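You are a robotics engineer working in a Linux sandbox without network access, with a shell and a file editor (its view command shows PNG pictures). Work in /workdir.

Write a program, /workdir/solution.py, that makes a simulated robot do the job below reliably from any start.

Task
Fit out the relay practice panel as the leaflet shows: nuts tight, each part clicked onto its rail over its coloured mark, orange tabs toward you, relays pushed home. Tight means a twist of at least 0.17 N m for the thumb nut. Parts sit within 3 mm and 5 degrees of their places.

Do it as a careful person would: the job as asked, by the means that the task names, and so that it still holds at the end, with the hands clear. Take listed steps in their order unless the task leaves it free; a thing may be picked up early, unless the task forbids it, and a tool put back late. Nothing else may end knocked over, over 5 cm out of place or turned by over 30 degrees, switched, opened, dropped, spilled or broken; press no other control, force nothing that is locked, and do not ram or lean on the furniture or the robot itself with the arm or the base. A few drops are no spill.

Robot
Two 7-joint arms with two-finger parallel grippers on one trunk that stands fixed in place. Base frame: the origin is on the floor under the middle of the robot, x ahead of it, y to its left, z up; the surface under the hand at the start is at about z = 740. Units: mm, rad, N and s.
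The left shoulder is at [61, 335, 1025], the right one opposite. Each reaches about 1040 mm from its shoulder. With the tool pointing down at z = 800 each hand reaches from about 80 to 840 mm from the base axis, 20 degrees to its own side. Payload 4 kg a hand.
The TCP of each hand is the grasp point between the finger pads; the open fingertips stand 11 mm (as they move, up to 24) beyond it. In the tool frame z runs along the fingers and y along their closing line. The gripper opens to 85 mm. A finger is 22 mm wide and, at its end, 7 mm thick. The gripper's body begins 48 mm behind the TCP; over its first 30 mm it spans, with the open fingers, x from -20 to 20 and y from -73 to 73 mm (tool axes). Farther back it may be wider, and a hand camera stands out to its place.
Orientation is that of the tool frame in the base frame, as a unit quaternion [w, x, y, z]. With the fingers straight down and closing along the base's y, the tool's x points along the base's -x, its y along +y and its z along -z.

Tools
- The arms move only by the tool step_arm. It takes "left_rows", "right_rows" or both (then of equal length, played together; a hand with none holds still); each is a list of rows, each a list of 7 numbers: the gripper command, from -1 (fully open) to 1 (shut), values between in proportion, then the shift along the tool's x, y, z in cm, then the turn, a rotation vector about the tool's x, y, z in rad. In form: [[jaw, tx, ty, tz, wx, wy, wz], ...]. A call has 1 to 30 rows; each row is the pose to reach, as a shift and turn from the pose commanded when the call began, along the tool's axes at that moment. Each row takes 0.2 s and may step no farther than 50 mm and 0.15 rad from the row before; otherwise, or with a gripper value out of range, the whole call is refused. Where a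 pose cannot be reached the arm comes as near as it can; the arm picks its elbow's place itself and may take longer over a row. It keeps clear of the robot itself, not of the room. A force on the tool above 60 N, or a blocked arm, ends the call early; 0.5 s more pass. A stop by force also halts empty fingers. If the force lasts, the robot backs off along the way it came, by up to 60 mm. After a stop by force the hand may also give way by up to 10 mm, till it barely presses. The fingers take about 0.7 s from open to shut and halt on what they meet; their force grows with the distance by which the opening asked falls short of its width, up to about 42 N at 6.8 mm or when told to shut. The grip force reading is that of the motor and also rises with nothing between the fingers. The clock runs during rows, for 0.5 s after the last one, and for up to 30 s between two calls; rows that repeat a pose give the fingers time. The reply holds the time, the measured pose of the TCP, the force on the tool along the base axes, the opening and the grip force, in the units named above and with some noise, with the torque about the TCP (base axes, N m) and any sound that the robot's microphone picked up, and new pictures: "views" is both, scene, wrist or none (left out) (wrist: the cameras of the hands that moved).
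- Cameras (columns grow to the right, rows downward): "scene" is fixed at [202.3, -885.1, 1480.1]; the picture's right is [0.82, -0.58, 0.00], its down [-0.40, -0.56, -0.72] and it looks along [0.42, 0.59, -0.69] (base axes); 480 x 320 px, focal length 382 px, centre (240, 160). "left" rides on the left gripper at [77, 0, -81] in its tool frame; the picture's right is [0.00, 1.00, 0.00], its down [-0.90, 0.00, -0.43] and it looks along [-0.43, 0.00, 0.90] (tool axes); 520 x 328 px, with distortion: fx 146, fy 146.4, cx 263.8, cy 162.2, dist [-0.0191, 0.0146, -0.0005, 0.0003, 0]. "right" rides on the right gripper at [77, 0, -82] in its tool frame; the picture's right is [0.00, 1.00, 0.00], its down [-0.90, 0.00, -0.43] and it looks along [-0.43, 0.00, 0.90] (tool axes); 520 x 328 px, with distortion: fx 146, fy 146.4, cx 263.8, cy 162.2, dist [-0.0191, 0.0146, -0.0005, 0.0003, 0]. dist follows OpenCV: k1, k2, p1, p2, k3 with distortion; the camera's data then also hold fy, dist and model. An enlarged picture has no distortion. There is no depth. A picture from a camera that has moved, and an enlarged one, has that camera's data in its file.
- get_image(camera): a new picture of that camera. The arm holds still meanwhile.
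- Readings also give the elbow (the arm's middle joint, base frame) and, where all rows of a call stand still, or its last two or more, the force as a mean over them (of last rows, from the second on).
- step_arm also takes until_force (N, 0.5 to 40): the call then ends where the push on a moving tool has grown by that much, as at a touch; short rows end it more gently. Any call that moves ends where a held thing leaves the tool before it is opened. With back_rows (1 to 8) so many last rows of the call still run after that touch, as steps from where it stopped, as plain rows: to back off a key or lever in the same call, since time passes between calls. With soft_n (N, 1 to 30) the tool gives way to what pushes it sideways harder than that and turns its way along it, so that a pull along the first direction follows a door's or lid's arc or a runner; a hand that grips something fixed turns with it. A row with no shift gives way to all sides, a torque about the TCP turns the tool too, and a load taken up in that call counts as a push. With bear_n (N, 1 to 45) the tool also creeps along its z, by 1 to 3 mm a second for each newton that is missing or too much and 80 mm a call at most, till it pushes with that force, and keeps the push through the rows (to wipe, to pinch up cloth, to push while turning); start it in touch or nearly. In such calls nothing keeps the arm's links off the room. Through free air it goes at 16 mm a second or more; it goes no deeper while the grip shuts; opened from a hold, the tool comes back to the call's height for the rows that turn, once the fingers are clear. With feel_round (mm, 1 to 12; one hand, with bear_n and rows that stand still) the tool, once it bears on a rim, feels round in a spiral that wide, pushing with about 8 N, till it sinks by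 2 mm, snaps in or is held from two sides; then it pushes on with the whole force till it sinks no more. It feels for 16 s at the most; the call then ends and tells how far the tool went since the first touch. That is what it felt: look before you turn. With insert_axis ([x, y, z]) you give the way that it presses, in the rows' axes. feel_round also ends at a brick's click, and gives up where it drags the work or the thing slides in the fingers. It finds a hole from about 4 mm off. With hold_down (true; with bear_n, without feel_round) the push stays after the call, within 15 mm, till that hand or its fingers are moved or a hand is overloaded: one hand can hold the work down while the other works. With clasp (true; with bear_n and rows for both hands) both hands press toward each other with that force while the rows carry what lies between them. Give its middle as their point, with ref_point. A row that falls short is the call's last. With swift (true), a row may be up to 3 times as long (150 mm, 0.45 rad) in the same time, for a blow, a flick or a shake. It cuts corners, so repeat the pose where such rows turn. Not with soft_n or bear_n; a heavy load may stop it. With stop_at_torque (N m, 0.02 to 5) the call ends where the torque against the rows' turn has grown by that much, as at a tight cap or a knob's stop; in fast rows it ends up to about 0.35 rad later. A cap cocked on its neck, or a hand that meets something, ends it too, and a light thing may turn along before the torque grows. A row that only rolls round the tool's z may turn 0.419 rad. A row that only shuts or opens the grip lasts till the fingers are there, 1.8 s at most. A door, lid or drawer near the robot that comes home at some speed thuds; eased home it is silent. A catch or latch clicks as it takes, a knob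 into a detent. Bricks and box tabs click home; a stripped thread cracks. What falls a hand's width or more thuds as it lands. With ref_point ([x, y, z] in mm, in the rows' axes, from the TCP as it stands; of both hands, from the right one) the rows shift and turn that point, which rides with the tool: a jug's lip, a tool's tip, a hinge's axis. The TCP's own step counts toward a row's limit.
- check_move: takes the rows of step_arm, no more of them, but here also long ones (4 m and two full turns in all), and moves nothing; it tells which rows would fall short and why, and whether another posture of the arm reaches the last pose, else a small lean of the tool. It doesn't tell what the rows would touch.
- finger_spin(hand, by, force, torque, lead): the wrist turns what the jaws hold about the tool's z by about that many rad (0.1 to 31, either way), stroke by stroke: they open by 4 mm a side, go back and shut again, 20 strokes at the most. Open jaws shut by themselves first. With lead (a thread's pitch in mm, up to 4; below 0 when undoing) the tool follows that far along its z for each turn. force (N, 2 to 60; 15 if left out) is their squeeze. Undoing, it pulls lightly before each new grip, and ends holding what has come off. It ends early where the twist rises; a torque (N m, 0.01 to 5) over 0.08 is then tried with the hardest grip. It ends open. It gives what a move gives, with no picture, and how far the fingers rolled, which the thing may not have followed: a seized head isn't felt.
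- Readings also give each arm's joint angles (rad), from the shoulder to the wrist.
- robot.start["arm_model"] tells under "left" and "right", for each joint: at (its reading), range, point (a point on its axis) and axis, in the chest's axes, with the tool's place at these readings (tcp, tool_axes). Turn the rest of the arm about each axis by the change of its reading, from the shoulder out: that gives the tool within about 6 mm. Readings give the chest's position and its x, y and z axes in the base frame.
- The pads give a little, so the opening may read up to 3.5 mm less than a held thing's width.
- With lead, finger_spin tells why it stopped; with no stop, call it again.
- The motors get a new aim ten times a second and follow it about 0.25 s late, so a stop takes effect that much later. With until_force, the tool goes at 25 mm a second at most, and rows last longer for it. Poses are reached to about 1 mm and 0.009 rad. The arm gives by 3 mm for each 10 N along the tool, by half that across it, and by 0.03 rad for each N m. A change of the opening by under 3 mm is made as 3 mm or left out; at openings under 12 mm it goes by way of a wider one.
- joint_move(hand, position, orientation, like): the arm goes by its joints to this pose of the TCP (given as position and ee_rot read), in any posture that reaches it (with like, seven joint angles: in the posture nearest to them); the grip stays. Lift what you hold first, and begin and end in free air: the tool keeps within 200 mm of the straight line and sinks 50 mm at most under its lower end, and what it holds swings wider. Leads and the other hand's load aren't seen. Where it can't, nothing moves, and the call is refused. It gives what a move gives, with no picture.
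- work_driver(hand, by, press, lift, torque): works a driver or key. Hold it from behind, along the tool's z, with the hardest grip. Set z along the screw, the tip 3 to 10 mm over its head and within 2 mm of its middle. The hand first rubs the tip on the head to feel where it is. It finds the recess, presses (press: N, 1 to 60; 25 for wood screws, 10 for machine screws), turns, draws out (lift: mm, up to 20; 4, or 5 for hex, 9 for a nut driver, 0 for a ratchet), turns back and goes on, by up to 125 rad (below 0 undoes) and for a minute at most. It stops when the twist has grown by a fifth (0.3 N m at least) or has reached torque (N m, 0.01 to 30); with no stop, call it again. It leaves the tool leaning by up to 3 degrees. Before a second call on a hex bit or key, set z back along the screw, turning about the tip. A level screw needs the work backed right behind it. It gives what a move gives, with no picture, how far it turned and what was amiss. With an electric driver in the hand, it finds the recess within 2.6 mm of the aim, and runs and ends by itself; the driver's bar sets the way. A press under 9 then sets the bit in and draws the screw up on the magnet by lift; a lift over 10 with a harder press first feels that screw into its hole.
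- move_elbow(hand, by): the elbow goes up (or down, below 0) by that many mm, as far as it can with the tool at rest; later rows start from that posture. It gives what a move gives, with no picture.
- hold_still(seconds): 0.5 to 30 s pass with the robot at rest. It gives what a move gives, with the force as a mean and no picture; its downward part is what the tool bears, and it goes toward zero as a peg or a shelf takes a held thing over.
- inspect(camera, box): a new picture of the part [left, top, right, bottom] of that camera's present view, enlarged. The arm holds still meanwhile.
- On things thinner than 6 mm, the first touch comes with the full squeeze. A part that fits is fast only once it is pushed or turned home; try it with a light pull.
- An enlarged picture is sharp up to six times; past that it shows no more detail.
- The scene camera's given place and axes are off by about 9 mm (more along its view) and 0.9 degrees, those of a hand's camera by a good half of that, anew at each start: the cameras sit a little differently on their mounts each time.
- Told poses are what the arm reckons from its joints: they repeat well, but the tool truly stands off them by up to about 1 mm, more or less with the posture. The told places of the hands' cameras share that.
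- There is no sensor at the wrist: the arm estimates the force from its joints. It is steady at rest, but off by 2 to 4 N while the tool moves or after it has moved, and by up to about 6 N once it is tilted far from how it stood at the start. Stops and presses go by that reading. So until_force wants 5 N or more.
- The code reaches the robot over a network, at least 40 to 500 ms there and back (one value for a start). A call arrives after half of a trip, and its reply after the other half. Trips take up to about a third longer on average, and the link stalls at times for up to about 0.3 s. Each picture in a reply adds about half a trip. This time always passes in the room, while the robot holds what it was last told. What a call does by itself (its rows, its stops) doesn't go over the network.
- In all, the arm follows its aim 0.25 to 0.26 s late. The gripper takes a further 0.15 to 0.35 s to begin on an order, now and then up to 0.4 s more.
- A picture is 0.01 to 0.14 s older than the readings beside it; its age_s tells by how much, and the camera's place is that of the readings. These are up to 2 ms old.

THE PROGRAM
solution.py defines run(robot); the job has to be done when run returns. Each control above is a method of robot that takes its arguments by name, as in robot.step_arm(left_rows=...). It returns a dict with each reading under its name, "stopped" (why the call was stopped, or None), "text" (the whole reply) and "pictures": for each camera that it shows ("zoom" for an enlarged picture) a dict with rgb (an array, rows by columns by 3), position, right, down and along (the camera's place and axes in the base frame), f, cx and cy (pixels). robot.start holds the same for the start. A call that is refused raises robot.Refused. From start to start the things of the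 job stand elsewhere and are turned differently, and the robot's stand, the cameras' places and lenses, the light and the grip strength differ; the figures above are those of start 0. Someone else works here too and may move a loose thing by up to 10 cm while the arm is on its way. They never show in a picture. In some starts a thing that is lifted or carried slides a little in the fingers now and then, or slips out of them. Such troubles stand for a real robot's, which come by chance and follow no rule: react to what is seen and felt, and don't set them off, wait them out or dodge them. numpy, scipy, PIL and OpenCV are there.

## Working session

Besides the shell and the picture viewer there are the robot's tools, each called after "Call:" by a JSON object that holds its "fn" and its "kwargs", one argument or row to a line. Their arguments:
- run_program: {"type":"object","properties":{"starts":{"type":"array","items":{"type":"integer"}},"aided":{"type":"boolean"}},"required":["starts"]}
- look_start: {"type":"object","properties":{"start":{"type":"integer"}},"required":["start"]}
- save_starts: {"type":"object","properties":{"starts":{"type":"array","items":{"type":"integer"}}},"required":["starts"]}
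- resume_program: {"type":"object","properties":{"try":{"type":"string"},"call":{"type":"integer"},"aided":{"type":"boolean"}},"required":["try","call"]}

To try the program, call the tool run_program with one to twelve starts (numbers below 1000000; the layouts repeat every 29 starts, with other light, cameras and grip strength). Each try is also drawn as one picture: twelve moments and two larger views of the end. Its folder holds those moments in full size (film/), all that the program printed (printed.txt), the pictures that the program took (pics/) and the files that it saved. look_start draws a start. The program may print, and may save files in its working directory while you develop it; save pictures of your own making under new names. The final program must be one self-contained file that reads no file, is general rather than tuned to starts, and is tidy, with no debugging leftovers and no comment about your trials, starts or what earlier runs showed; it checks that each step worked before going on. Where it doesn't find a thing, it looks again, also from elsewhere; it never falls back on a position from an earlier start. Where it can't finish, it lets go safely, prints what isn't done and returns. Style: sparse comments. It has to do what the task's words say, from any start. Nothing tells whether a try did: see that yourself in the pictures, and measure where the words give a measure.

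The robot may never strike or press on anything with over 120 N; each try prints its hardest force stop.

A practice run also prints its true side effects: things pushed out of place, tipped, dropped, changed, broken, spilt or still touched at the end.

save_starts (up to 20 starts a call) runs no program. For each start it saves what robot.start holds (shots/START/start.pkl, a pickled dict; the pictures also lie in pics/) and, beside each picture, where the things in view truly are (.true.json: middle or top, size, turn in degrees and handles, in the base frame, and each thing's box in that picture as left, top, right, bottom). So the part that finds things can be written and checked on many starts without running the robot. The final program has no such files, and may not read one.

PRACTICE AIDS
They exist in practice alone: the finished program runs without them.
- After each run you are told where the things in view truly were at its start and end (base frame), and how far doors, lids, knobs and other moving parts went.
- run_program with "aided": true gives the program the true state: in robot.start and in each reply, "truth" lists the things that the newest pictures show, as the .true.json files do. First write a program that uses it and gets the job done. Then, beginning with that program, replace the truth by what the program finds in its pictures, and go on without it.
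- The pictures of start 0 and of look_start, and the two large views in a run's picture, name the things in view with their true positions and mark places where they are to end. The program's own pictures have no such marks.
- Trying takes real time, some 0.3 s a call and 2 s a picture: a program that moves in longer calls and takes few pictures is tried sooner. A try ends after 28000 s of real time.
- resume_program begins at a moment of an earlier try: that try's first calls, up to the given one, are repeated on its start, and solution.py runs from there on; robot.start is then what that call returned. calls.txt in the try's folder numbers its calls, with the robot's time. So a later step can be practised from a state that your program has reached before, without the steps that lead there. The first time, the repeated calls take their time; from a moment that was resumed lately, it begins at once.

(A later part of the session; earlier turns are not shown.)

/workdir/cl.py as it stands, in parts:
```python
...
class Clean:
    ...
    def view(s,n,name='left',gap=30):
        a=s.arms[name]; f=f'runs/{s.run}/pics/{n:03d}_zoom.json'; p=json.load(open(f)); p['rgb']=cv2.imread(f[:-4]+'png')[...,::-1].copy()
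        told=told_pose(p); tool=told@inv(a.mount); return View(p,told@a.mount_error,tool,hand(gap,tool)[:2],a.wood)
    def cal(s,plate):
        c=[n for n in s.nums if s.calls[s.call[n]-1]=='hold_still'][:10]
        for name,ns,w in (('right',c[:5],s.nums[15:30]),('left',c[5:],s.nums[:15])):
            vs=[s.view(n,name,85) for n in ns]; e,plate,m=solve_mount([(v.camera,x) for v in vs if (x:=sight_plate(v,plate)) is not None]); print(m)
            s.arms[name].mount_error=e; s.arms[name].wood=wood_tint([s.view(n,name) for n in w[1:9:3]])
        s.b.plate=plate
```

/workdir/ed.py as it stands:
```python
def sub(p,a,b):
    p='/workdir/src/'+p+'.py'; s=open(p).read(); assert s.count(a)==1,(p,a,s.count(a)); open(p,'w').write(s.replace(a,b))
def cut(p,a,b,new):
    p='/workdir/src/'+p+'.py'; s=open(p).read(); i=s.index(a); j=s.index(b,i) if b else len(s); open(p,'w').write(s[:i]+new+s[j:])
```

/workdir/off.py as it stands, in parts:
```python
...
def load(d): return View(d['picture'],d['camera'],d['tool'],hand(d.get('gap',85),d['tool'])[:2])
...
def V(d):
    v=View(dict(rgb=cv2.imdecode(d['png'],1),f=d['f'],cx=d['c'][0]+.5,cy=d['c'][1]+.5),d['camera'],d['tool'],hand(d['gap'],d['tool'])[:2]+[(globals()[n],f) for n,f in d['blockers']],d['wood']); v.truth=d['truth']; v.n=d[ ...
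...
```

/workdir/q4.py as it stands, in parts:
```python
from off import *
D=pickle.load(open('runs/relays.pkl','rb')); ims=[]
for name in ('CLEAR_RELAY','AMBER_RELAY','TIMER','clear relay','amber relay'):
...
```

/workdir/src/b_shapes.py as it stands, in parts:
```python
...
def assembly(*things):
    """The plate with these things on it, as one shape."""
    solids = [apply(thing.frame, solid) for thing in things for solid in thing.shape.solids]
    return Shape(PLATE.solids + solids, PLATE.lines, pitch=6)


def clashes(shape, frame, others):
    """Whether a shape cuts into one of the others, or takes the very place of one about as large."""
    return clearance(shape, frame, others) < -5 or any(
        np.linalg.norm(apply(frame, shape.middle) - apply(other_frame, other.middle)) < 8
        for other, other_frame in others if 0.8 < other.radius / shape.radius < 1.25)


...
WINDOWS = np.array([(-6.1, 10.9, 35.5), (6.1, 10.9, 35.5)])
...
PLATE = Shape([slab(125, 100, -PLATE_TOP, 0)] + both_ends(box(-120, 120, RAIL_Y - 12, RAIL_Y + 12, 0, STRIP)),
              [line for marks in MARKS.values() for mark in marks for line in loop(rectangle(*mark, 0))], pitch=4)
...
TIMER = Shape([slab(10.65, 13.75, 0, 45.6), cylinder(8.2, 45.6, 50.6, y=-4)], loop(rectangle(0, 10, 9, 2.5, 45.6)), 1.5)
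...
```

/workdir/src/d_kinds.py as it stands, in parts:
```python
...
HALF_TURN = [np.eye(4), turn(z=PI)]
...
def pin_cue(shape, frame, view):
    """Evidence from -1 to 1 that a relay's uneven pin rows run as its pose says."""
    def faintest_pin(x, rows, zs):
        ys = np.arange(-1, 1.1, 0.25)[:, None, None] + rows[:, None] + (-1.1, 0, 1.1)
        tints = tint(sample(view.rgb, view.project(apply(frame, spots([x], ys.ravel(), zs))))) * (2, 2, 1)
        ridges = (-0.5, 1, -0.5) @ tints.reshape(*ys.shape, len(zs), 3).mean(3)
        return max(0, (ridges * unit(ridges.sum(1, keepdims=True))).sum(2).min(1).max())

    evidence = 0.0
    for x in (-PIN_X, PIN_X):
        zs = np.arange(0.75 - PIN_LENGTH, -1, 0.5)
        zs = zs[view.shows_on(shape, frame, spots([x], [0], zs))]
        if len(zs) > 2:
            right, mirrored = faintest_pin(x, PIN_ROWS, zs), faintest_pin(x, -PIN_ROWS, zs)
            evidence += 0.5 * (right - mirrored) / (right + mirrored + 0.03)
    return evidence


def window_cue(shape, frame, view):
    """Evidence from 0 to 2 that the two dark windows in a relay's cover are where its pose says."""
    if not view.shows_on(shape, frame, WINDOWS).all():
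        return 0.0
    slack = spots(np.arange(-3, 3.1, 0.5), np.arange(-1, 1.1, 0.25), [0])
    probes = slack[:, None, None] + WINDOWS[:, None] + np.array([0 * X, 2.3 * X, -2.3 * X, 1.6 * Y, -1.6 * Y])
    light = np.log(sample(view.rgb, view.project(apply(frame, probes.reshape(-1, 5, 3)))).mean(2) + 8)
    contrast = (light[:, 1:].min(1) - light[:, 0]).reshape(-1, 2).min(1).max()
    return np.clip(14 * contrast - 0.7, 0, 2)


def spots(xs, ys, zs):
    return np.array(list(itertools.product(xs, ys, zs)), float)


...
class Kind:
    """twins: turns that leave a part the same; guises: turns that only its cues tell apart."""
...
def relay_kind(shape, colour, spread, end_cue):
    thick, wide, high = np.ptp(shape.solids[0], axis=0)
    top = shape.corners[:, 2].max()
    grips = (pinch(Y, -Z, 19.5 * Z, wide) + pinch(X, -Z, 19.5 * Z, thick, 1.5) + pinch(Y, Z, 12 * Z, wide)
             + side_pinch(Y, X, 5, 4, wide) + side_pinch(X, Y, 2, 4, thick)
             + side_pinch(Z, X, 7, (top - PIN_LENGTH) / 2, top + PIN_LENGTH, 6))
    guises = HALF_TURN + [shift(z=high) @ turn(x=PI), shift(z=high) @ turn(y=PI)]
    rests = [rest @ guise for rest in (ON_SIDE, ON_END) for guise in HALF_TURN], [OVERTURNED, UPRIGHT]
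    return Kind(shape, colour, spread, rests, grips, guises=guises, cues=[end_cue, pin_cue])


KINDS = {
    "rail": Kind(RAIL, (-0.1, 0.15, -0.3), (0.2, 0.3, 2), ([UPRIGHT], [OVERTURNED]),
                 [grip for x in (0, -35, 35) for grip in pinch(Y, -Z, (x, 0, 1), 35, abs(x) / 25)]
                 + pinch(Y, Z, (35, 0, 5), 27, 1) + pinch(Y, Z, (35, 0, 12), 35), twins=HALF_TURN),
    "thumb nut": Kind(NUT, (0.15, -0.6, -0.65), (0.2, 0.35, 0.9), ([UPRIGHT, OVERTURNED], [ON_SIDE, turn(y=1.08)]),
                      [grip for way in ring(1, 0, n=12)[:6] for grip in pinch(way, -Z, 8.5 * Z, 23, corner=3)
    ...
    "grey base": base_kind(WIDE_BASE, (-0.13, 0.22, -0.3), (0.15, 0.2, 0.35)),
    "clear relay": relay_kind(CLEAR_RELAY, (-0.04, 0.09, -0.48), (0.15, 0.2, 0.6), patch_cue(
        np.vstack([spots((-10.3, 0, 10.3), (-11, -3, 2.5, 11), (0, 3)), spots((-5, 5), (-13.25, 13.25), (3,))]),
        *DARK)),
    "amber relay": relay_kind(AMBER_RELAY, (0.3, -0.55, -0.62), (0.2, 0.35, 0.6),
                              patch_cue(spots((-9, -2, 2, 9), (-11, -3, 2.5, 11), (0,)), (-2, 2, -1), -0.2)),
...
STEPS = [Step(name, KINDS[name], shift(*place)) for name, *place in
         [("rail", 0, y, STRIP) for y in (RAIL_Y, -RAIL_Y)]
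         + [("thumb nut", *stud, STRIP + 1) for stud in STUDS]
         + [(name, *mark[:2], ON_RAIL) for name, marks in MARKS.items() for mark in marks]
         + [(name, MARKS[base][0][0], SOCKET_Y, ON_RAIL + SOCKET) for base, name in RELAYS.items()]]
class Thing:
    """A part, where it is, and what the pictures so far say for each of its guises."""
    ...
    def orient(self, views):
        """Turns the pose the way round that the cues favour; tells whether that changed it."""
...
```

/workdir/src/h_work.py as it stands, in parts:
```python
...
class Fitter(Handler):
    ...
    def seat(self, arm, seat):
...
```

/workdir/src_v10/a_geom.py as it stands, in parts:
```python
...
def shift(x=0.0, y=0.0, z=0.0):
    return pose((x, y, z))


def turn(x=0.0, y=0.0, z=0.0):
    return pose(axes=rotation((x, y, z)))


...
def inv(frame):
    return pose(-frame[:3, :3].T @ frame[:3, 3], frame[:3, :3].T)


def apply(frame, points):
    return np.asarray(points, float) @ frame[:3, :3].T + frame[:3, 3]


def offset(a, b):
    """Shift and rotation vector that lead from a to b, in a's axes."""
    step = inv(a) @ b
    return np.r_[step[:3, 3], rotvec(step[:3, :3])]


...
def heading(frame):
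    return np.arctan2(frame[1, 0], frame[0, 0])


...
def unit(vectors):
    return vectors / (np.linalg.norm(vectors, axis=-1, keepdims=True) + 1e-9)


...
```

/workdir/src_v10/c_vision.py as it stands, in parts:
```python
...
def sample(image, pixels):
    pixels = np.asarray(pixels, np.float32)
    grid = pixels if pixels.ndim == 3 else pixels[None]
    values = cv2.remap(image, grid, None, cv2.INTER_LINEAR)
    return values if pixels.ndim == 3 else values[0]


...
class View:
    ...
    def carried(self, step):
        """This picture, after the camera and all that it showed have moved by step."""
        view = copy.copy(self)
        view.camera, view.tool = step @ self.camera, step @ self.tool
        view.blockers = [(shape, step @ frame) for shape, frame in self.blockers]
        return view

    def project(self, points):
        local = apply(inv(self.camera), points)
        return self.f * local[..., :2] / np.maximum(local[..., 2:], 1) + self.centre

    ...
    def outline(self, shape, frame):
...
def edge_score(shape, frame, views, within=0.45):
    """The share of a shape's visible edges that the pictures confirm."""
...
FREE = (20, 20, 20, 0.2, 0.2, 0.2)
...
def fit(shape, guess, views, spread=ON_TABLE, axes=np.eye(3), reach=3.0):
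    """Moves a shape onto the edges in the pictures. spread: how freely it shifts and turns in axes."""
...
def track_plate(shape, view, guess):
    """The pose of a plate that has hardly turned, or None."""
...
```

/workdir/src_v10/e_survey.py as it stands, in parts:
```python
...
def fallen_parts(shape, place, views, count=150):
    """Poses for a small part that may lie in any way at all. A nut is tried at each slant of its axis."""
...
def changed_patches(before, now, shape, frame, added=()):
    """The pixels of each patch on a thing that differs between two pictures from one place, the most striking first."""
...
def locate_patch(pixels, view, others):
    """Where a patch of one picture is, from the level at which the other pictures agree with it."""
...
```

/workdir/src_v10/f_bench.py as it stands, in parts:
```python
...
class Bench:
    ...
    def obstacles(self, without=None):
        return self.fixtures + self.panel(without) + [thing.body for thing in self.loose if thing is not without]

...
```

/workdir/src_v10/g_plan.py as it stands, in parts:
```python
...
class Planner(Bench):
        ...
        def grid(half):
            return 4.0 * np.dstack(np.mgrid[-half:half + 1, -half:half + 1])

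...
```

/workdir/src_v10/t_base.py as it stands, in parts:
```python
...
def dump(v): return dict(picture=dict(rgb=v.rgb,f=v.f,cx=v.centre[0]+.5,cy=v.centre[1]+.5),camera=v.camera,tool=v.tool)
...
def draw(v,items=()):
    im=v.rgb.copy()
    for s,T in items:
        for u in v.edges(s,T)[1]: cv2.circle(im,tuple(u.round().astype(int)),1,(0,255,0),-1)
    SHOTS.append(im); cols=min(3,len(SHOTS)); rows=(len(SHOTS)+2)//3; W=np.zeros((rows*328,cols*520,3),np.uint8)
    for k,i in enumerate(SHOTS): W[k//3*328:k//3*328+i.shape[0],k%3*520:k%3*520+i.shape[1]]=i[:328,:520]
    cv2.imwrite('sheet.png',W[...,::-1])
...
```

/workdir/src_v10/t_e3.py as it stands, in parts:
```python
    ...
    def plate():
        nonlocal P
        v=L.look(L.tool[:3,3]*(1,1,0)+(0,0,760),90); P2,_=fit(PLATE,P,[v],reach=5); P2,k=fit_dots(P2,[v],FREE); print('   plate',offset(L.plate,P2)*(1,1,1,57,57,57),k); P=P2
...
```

View /workdir/v/a.png

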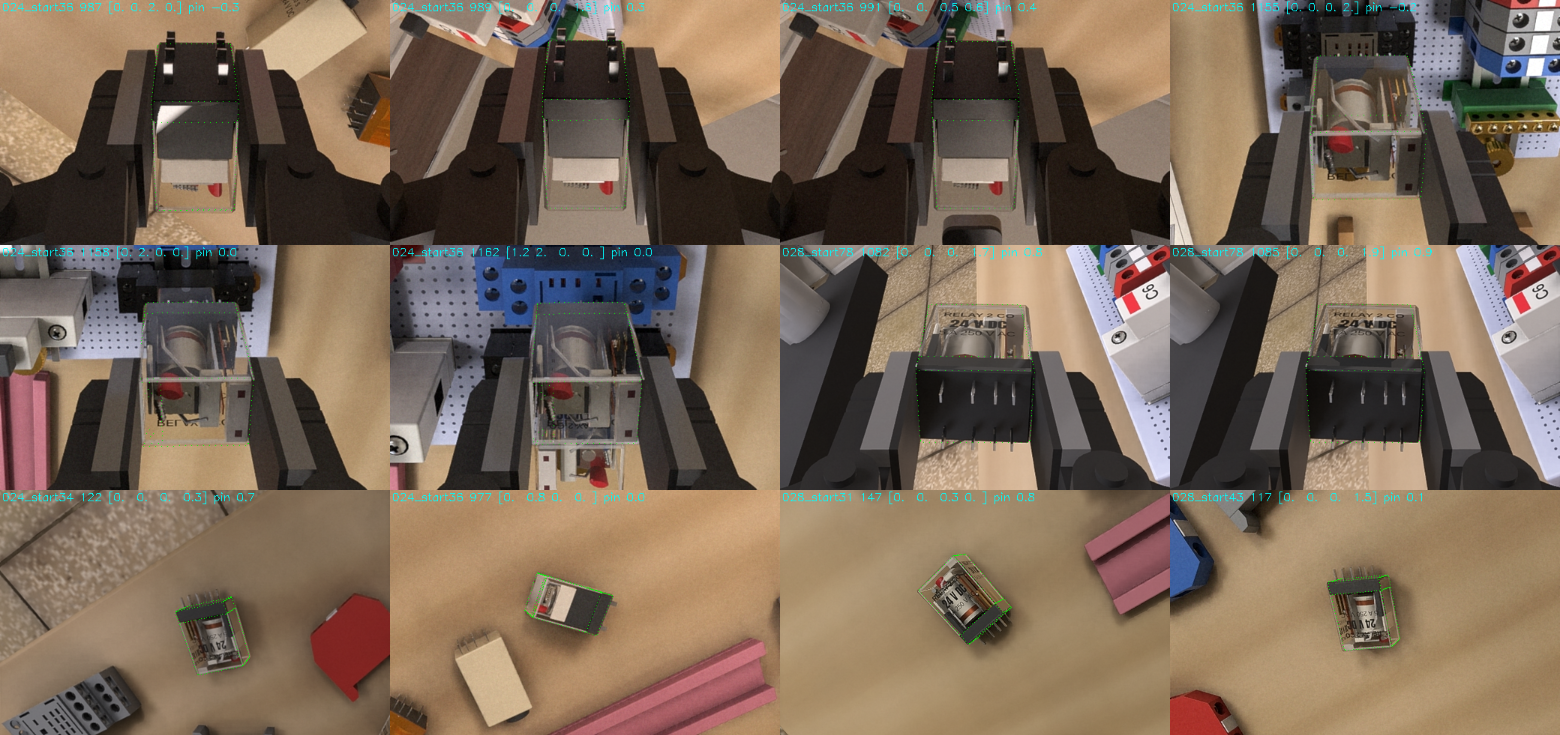

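```bash
cd /workdir && export OMP_NUM_THREADS=1 && python3 - <<'EOF'
from ed import *
cut('d_kinds','    slack = spots(np.arange(-3, 3.1','def spots(','''    label = (WINDOWS.mean(0) + spots(range(-46, 47), range(-11, 12), [0]) / 4).reshape(-1, 23, 3)
    light = sample(view.rgb, view.project(apply(frame, label))).mean(2, np.float32)
    pattern = (abs(abs(label) - WINDOWS[1]) > (1.1, 0.85, 1)).any(2).astype(np.float32)
    light, pattern = (image - cv2.blur(image, (15, 17)) for image in (light, pattern))
    agreement = cv2.matchTemplate(light, pattern[12:-12, 4:-4], cv2.TM_CCOEFF_NORMED).max()
    return agreement


''')
EOF
cat > q5.py <<'EOF'
from off import *
D=pickle.load(open('runs/relays.pkl','rb')); ims=[]
for name in ('CLEAR_RELAY','AMBER_RELAY','clear relay','amber relay'):
  k=KINDS[name.lower().replace('_',' ')]
  for seated in (True,False):
    S=[d for d in D if d[1]==name and d[2]==seated]
    if not S: continue
    E=np.array([[window_cue(k.shape,d[3]@g,V(d[4])) for g in k.guises] for d in S])
    print(name,seated,len(S),'true',(E[:,0]>0).sum(),np.percentile(E[E[:,0]>0,0],(0,5,15,30,50,90)),'mirror',np.sort(E[:,1])[-5:],'ends',np.sort(E[:,2:].max(1))[-4:],[(d[0],d[4]['n']) for d,e in zip(S,E) if e[1:].max()>.6])
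EOF
python3 q5.py; sed -i '/image - cv2.blur(image, (15, 17))/s/^/#/' src/d_kinds.py; python3 q5.py
```

```text
CLEAR_RELAY True 120 true 120 [0.58 0.64 0.7  0.76 0.81 0.85] mirror [0.41 0.41 0.41 0.42 0.43] ends [0. 0. 0. 0.] []
CLEAR_RELAY False 253 true 228 [0.1  0.65 0.73 0.81 0.84 0.88] mirror [0.42 0.42 0.44 0.63 0.87] ends [0.32 0.33 0.39 0.7 ] [('024_start36', 1155), ('024_start36', 1158), ('024_start36', 1162)]
AMBER_RELAY True 65 true 65 [0.39 0.43 0.61 0.77 0.81 0.86] mirror [0.35 0.36 0.36 0.36 0.36] ends [0. 0. 0. 0.] []
AMBER_RELAY False 120 true 117 [0.3  0.59 0.74 0.8  0.83 0.88] mirror [0.35 0.36 0.36 0.38 0.42] ends [0. 0. 0. 0.] []
clear relay False 132 true 64 [0.05 0.11 0.16 0.24 0.52 0.74] mirror [0.4  0.4  0.42 0.47 0.56] ends [0.35 0.36 0.36 0.37] []
amber relay False 60 true 25 [0.23 0.24 0.3  0.43 0.55 0.76] mirror [0.28 0.29 0.31 0.32 0.36] ends [0.31 0.33 0.34 0.36] []
CLEAR_RELAY True 120 true 120 [0.28 0.59 0.65 0.7  0.77 0.86] mirror [0.38 0.4  0.41 0.42 0.43] ends [0. 0. 0. 0.] []
CLEAR_RELAY False 253 true 227 [0.12 0.45 0.7  0.8  0.88 0.92] mirror [0.46 0.48 0.55 0.67 0.89] ends [0.28 0.3  0.31 0.82] [('024_start36', 1155), ('024_start36', 1158), ('024_start36', 1162)]
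AMBER_RELAY True 65 true 65 [0.35 0.41 0.53 0.64 0.7  0.84] mirror [0.31 0.33 0.33 0.34 0.34] ends [0. 0. 0. 0.] []
AMBER_RELAY False 120 true 117 [0.15 0.27 0.59 0.79 0.86 0.92] mirror [0.35 0.35 0.36 0.39 0.45] ends [0. 0. 0. 0.] []
clear relay False 132 true 63 [0.01 0.03 0.09 0.16 0.49 0.76] mirror [0.35 0.36 0.4  0.4  0.65] ends [0.32 0.34 0.35 0.48] [('024_start36', 977)]
amber relay False 60 true 25 [0.05 0.14 0.35 0.46 0.57 0.79] mirror [0.29 0.3  0.34 0.36 0.36] ends [0.31 0.34 0.34 0.35] []
```

Call:
{"fn": "save_starts", "kwargs": {
  "starts": [127]
}}

```text
shots/127: start.pkl, pics/000_scene.true.json, pics/000_right.true.json, pics/000_left.true.json
```

```bash
cd /workdir && export OMP_NUM_THREADS=1 && python3 - <<'EOF'
from ed import *
sub('d_kinds','#    light, pattern =','    light, pattern =')
sub('d_kinds','    return agreement\n','    return np.clip(10 * agreement - 4.5, 0, 3)\n')
sub('d_kinds','Evidence from 0 to 2 that','Evidence from 0 to 3 that')
sub('d_kinds','''            evidence += 0.5 * (right - mirrored) / (right + mirrored + 0.03)
    return evidence
''','''            evidence += 0.5 * (right - mirrored) / (right + mirrored + 0.03)
    broadside = abs(unit(apply(inv(frame), view.camera[:3, 3]))[0])
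    return evidence * min(1, 3 * broadside)
''')
sub('d_kinds','''    return Kind(shape, colour, spread, rests, grips, guises=guises, cues=[end_cue, pin_cue])''',
'''    cues = [end_cue, pin_cue] + [window_cue] * (shape is not TIMER)
    return Kind(shape, colour, spread, rests, grips, guises=guises, cues=cues)''')
EOF
cat > q6.py <<'EOF'
from cl import *
c=Clean('043_start127'); c.cal(shift(599,-8,760)@turn(z=np.radians(-10))); b=c.b
b.fitted=[Thing(s.kind,s.seat) for s in STEPS[:16]]; st=STEPS[16]; kind=st.kind
b.plate=shift(577,-4,b.plate[2,3]); ims=[]
for arm in('left','right'):
    print(arm,[ (lambda p: None if p is None else (p[:3,3],round(np.degrees(heading(p)),1)))(track_plate(assembly(*b.fitted),c.view(n,arm,0),b.plate)) for n in (966,1124,1126,1128,1292,1295)])
pickle.dump(([(a.mount_error,a.wood) for a in b.arms],b.plate),open('runs/cal127.pkl','wb'))
EOF
python3 q6.py
```

```text
0.27337966043860784
1.093166587526639
left [None, None, None, None, None, None]
right [(array([577.25,  -4.43, 759.93]), np.float64(0.1)), (array([577.33,  -5.04, 760.06]), np.float64(0.3)), (array([577.4 ,  -4.87, 760.01]), np.float64(0.4)), (array([577.64,  -4.76, 760.02]), np.float64(0.4)), (array([577.69,  -4.69, 759.94]), np.float64(0.4)), (array([577.73,  -5.02, 759.73]), np.float64(0.3))]
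```

```bash
cd /workdir && export OMP_NUM_THREADS=1 && cat > q7.py <<'EOF'
from cl import *
c=Clean('043_start127'); b=c.b; cal,_=pickle.load(open('runs/cal127.pkl','rb'))
for a,(e,w) in zip(b.arms,cal): a.mount_error=e; a.wood=w
b.fitted=[Thing(s.kind,s.seat) for s in STEPS[:16]]; st=STEPS[16]; kind=st.kind; ims=[]
for nn,two in ((1124,(1126,1128)),(1290,(1292,1295))):
    before,now=c.view(966,'right',30),c.view(nn,'right',0); views=[c.view(n,'right',0) for n in two]
    was,seen=(track_plate(assembly(*b.fitted),v,shift(577,-4,760)) for v in (before,now)); b.plate=seen; before=before.carried(seen@inv(was))
    ps=changed_patches(before,now,PLATE,seen); print([len(p) for p in ps])
    place=locate_patch(ps[0],now,views)-7*Z; print(place,apply(seen@st.seat,kind.shape.middle))
    vs=views+[now]
    def merit(f):
        o=now.outline(kind.shape,f); return edge_score(kind.shape,f,vs),o[ps[0][:,1],ps[0][:,0]].sum()/(o.sum()+1),clashes(kind.shape,f,b.obstacles())
    for f in sorted(fallen_parts(kind.shape,place,vs),key=lambda f:-merit(f)[0])[:4]: print('  ',offset(seen@st.seat,f),np.array(merit(f)))
    for g in HALF_TURN:
        for z in (0,4,8):
            f=fit(kind.shape,seen@st.seat@shift(z=z)@g,vs,FREE)[0]; print('  seat',z,offset(seen@st.seat@g,f),np.array(merit(f)))
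    t=Thing(kind,f); print(t.orient(vs),t.votes)
    im=draw(now,[(kind.shape,f)]); im[ps[0][:,1],ps[0][:,0],2]=255
    ims+=[draw(v,[(kind.shape,f)]) for v in views]+[im]
grid(ims)
EOF
python3 q7.py; sed -n '/^def clashes/,/^$/p;/^def clearance/,/^$/p' src/*.py
```

```text
[1610, 1458]
[492.19 -71.09 742.  ] [509.65 -52.65 809.55]
   [-35.76 -19.87 -29.76  -1.29  -1.43  -1.15] [0.44 0.33 1.  ]
   [-41.9  -19.26 -27.28  -1.48  -1.15  -0.95] [0.43 0.18 1.  ]
   [ -1.86 -34.21 -17.64  -1.9   -1.91  -0.61] [0.38 0.65 1.  ]
   [ -1.62   1.13 -21.29   1.5   -1.53   1.01] [0.37 0.75 1.  ]
  seat 0 [ 0.04  0.44  3.66 -0.01 -0.02  0.  ] [0.49 0.97 0.  ]
  seat 4 [-0.41  1.05  5.41  0.03 -0.    0.  ] [0.48 0.97 0.  ]
  seat 8 [-0.5   1.33  6.56  0.03 -0.    0.  ] [0.52 0.95 0.  ]
  seat 0 [-0.11 -0.44  3.33  0.01  0.02  0.  ] [0.48 0.97 0.  ]
  seat 4 [ 0.48 -1.1   5.97 -0.02  0.    0.  ] [0.56 0.96 0.  ]
  seat 8 [ 0.48 -1.11  6.12 -0.01  0.    0.  ] [0.56 0.95 0.  ]
False [16.1  -3.88 -6.15 -4.36]
[1597, 1516]
[500.16 -61.87 766.  ] [509.77 -52.67 809.4 ]
   [-3.65 -2.64  3.97  2.07 -2.05 -0.09] [0.52 1.   1.  ]
   [-28.6   -5.53 -13.1   -1.36   1.25  -1.2 ] [0.38 0.88 1.  ]
   [-15.    -0.88 -15.9    0.04  -1.73  -0.05] [0.36 0.31 1.  ]
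   [-17.97  -4.86 -12.48   2.07   2.11  -0.03] [0.35 0.87 1.  ]
  seat 0 [-0.28  1.44  5.45  0.02 -0.    0.01] [0.45 0.95 0.  ]
  seat 4 [-0.27  1.44  5.44  0.02 -0.    0.01] [0.46 0.95 0.  ]
  seat 8 [-0.13  1.36  5.59  0.02 -0.01  0.  ] [0.45 0.95 0.  ]
  seat 0 [-0.27 -2.03  3.85 -0.05  0.03  0.04] [0.39 0.95 0.  ]
  seat 4 [-0.28 -2.05  3.83 -0.05  0.03  0.04] [0.4  0.95 0.  ]
  seat 8 [ 0.02 -1.36  5.79 -0.02  0.01 -0.  ] [0.52 0.95 0.  ]
False [18.83 -1.42 -7.59 -4.27]
def clearance(shape, frame, others):
    """The least distance between a shape and a list of (shape, pose), counted up to 30 mm."""
    least = 30.0
    for other, other_frame in others:
        relative = inv(frame) @ other_frame
        if shape.distance(apply(relative, other.middle[None]))[0] < other.radius + least:
            least = min(least, shape.distance(apply(relative, other.skin)).min(),
                        other.distance(apply(inv(relative), shape.skin)).min())
    return least

def clashes(shape, frame, others):
    """Whether a shape cuts into one of the others, or takes the very place of one about as large."""
    return clearance(shape, frame, others) < -5 or any(
        np.linalg.norm(apply(frame, shape.middle) - apply(other_frame, other.middle)) < 8
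        for other, other_frame in others if 0.8 < other.radius / shape.radius < 1.25)
```

View /workdir/v/a.png

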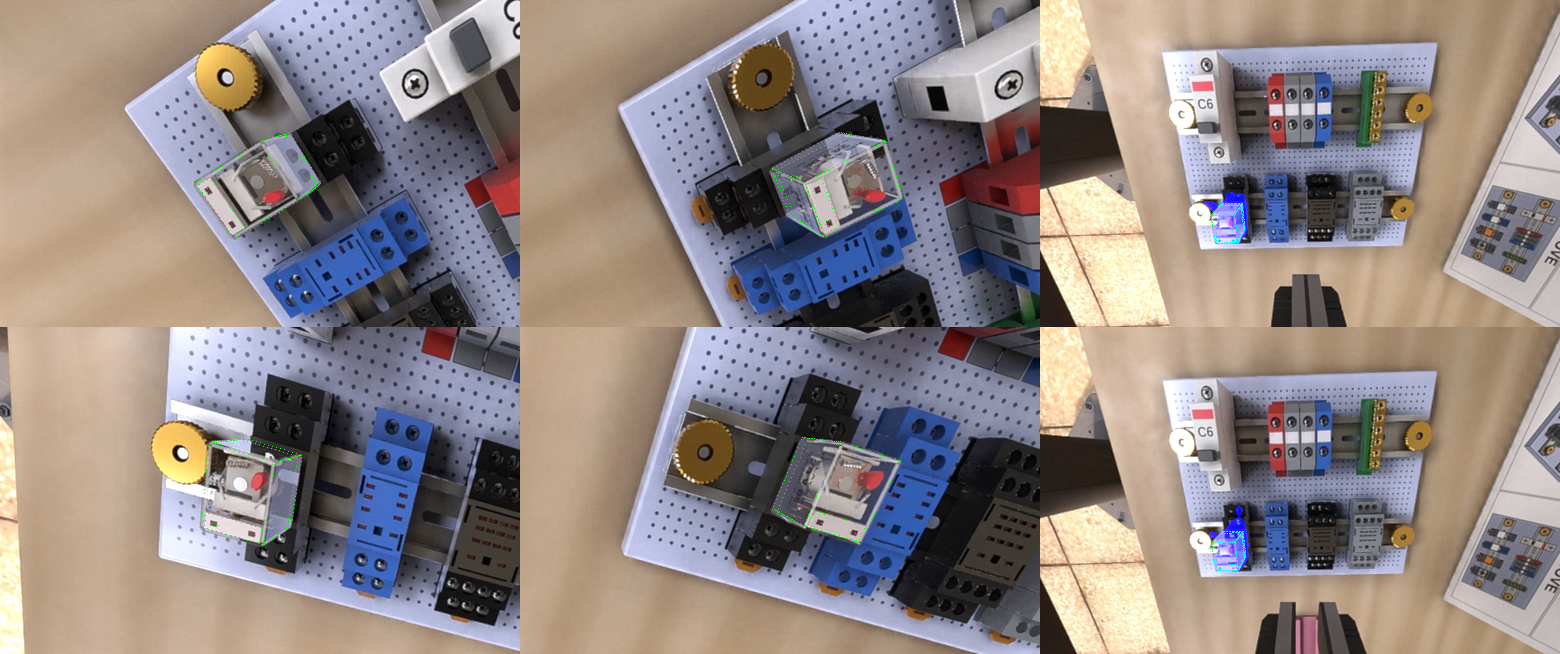

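```bash
cd /workdir && ls && wc -l src/*.py solution.py && diff -r src src_v10
```

```text
__pycache__
cal0.pkl
cl.py
dry.py
e.py
ed.py
ends.py
g1.py
g10.py
g11.py
g12.py
g13.py
g14.py
g15.py
g16.py
g17.py
g18.py
g19.py
g2.py
g20.py
g21.py
g22.py
g3.py
g4.py
g5.py
g6.py
g7.py
g8.py
g9.py
h1.py
h10.py
h11.py
h12.py
h13.py
h2.py
h3.py
h4.py
h5.py
h6.py
h7.py
h8.py
h9.py
i1.py
i2.py
i3.py
i4.py
i5.py
i6.py
i7.py
i8.py
j1.py
j2.py
j3.py
j4.py
j5.py
j6.py
j7.py
j8.py
k1.py
k2.py
k3.py
k4.py
k5.py
k6.py
last.py
lg.sh
m1.py
m2.py
m3.py
m4.py
m5.py
m6.py
m7.py
meas.py
mis.py
mk.sh
n1.py
n10.py
n11.py
n2.py
n3.py
n4.py
n5.py
n6.py
n7.py
n8.py
n9.py
nl.sh
off.py
p1.py
p2.py
p3.py
p4.py
p5.py
p6.py
pics
q1.py
q2.py
q3.py
q4.py
q5.py
q6.py
q7.py
runs
seq.py
sheet.py
shots
solution.py
solution_v10_clean.py.bak
solution_v6_clean.py.bak
solution_v8_clean.py.bak
solution_v9_clean.py.bak
src
src_v1
src_v10
src_v2
src_v3
src_v4
src_v5
src_v6
src_v7
src_v8
src_v9
start0
tr.py
tr.sh
v
   101 src/a_geom.py
   220 src/b_shapes.py
   353 src/c_vision.py
   219 src/d_arm.py
   228 src/d_kinds.py
    60 src/dev.py
    30 src/e1.py
   251 src/e_survey.py
   262 src/f_bench.py
   196 src/g_plan.py
   428 src/h_work.py
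    38 src/kin.py
    89 src/t_base.py
    26 src/t_collect.py
    31 src/t_drop.py
    25 src/t_e1.py
    32 src/t_e2.py
    20 src/t_e3.py
     9 src/t_e4.py
    32 src/t_e5.py
    40 src/t_e6.py
     6 src/t_e7.py
    17 src/t_e8.py
   131 src/t_log.py
    34 src/t_nuts.py
     6 src/t_run.py
     6 src/t_s1.py
    17 src/t_torque.py
  2243 solution.py
  5150 total
diff -r src/b_shapes.py src_v10/b_shapes.py
174d173
< WINDOWS = np.array([(-6.1, 10.9, 35.5), (6.1, 10.9, 35.5)])
215c214
<                     + 3 * [line for x, y, z in WINDOWS for line in loop(rectangle(x, y, 1.1, 0.85, z))], pitch=1.5)
---
>                     + 3 * [line for x in (-6.1, 6.1) for line in loop(rectangle(x, 10.9, 1.1, 0.85, 35.5))], pitch=1.5)
diff -r src/d_kinds.py src_v10/d_kinds.py
90,103c90
<     broadside = abs(unit(apply(inv(frame), view.camera[:3, 3]))[0])
<     return evidence * min(1, 3 * broadside)
< 
< 
< def window_cue(shape, frame, view):
<     """Evidence from 0 to 3 that the two dark windows in a relay's cover are where its pose says."""
<     if not view.shows_on(shape, frame, WINDOWS).all():
<         return 0.0
<     label = (WINDOWS.mean(0) + spots(range(-46, 47), range(-11, 12), [0]) / 4).reshape(-1, 23, 3)
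<     light = sample(view.rgb, view.project(apply(frame, label))).mean(2, np.float32)
<     pattern = (abs(abs(label) - WINDOWS[1]) > (1.1, 0.85, 1)).any(2).astype(np.float32)
<     light, pattern = (image - cv2.blur(image, (15, 17)) for image in (light, pattern))
<     agreement = cv2.matchTemplate(light, pattern[12:-12, 4:-4], cv2.TM_CCOEFF_NORMED).max()
<     return np.clip(10 * agreement - 4.5, 0, 3)
---
>     return evidence
145,146c132
<     cues = [end_cue, pin_cue] + [window_cue] * (shape is not TIMER)
<     return Kind(shape, colour, spread, rests, grips, guises=guises, cues=cues)
---
>     return Kind(shape, colour, spread, rests, grips, guises=guises, cues=[end_cue, pin_cue])
```

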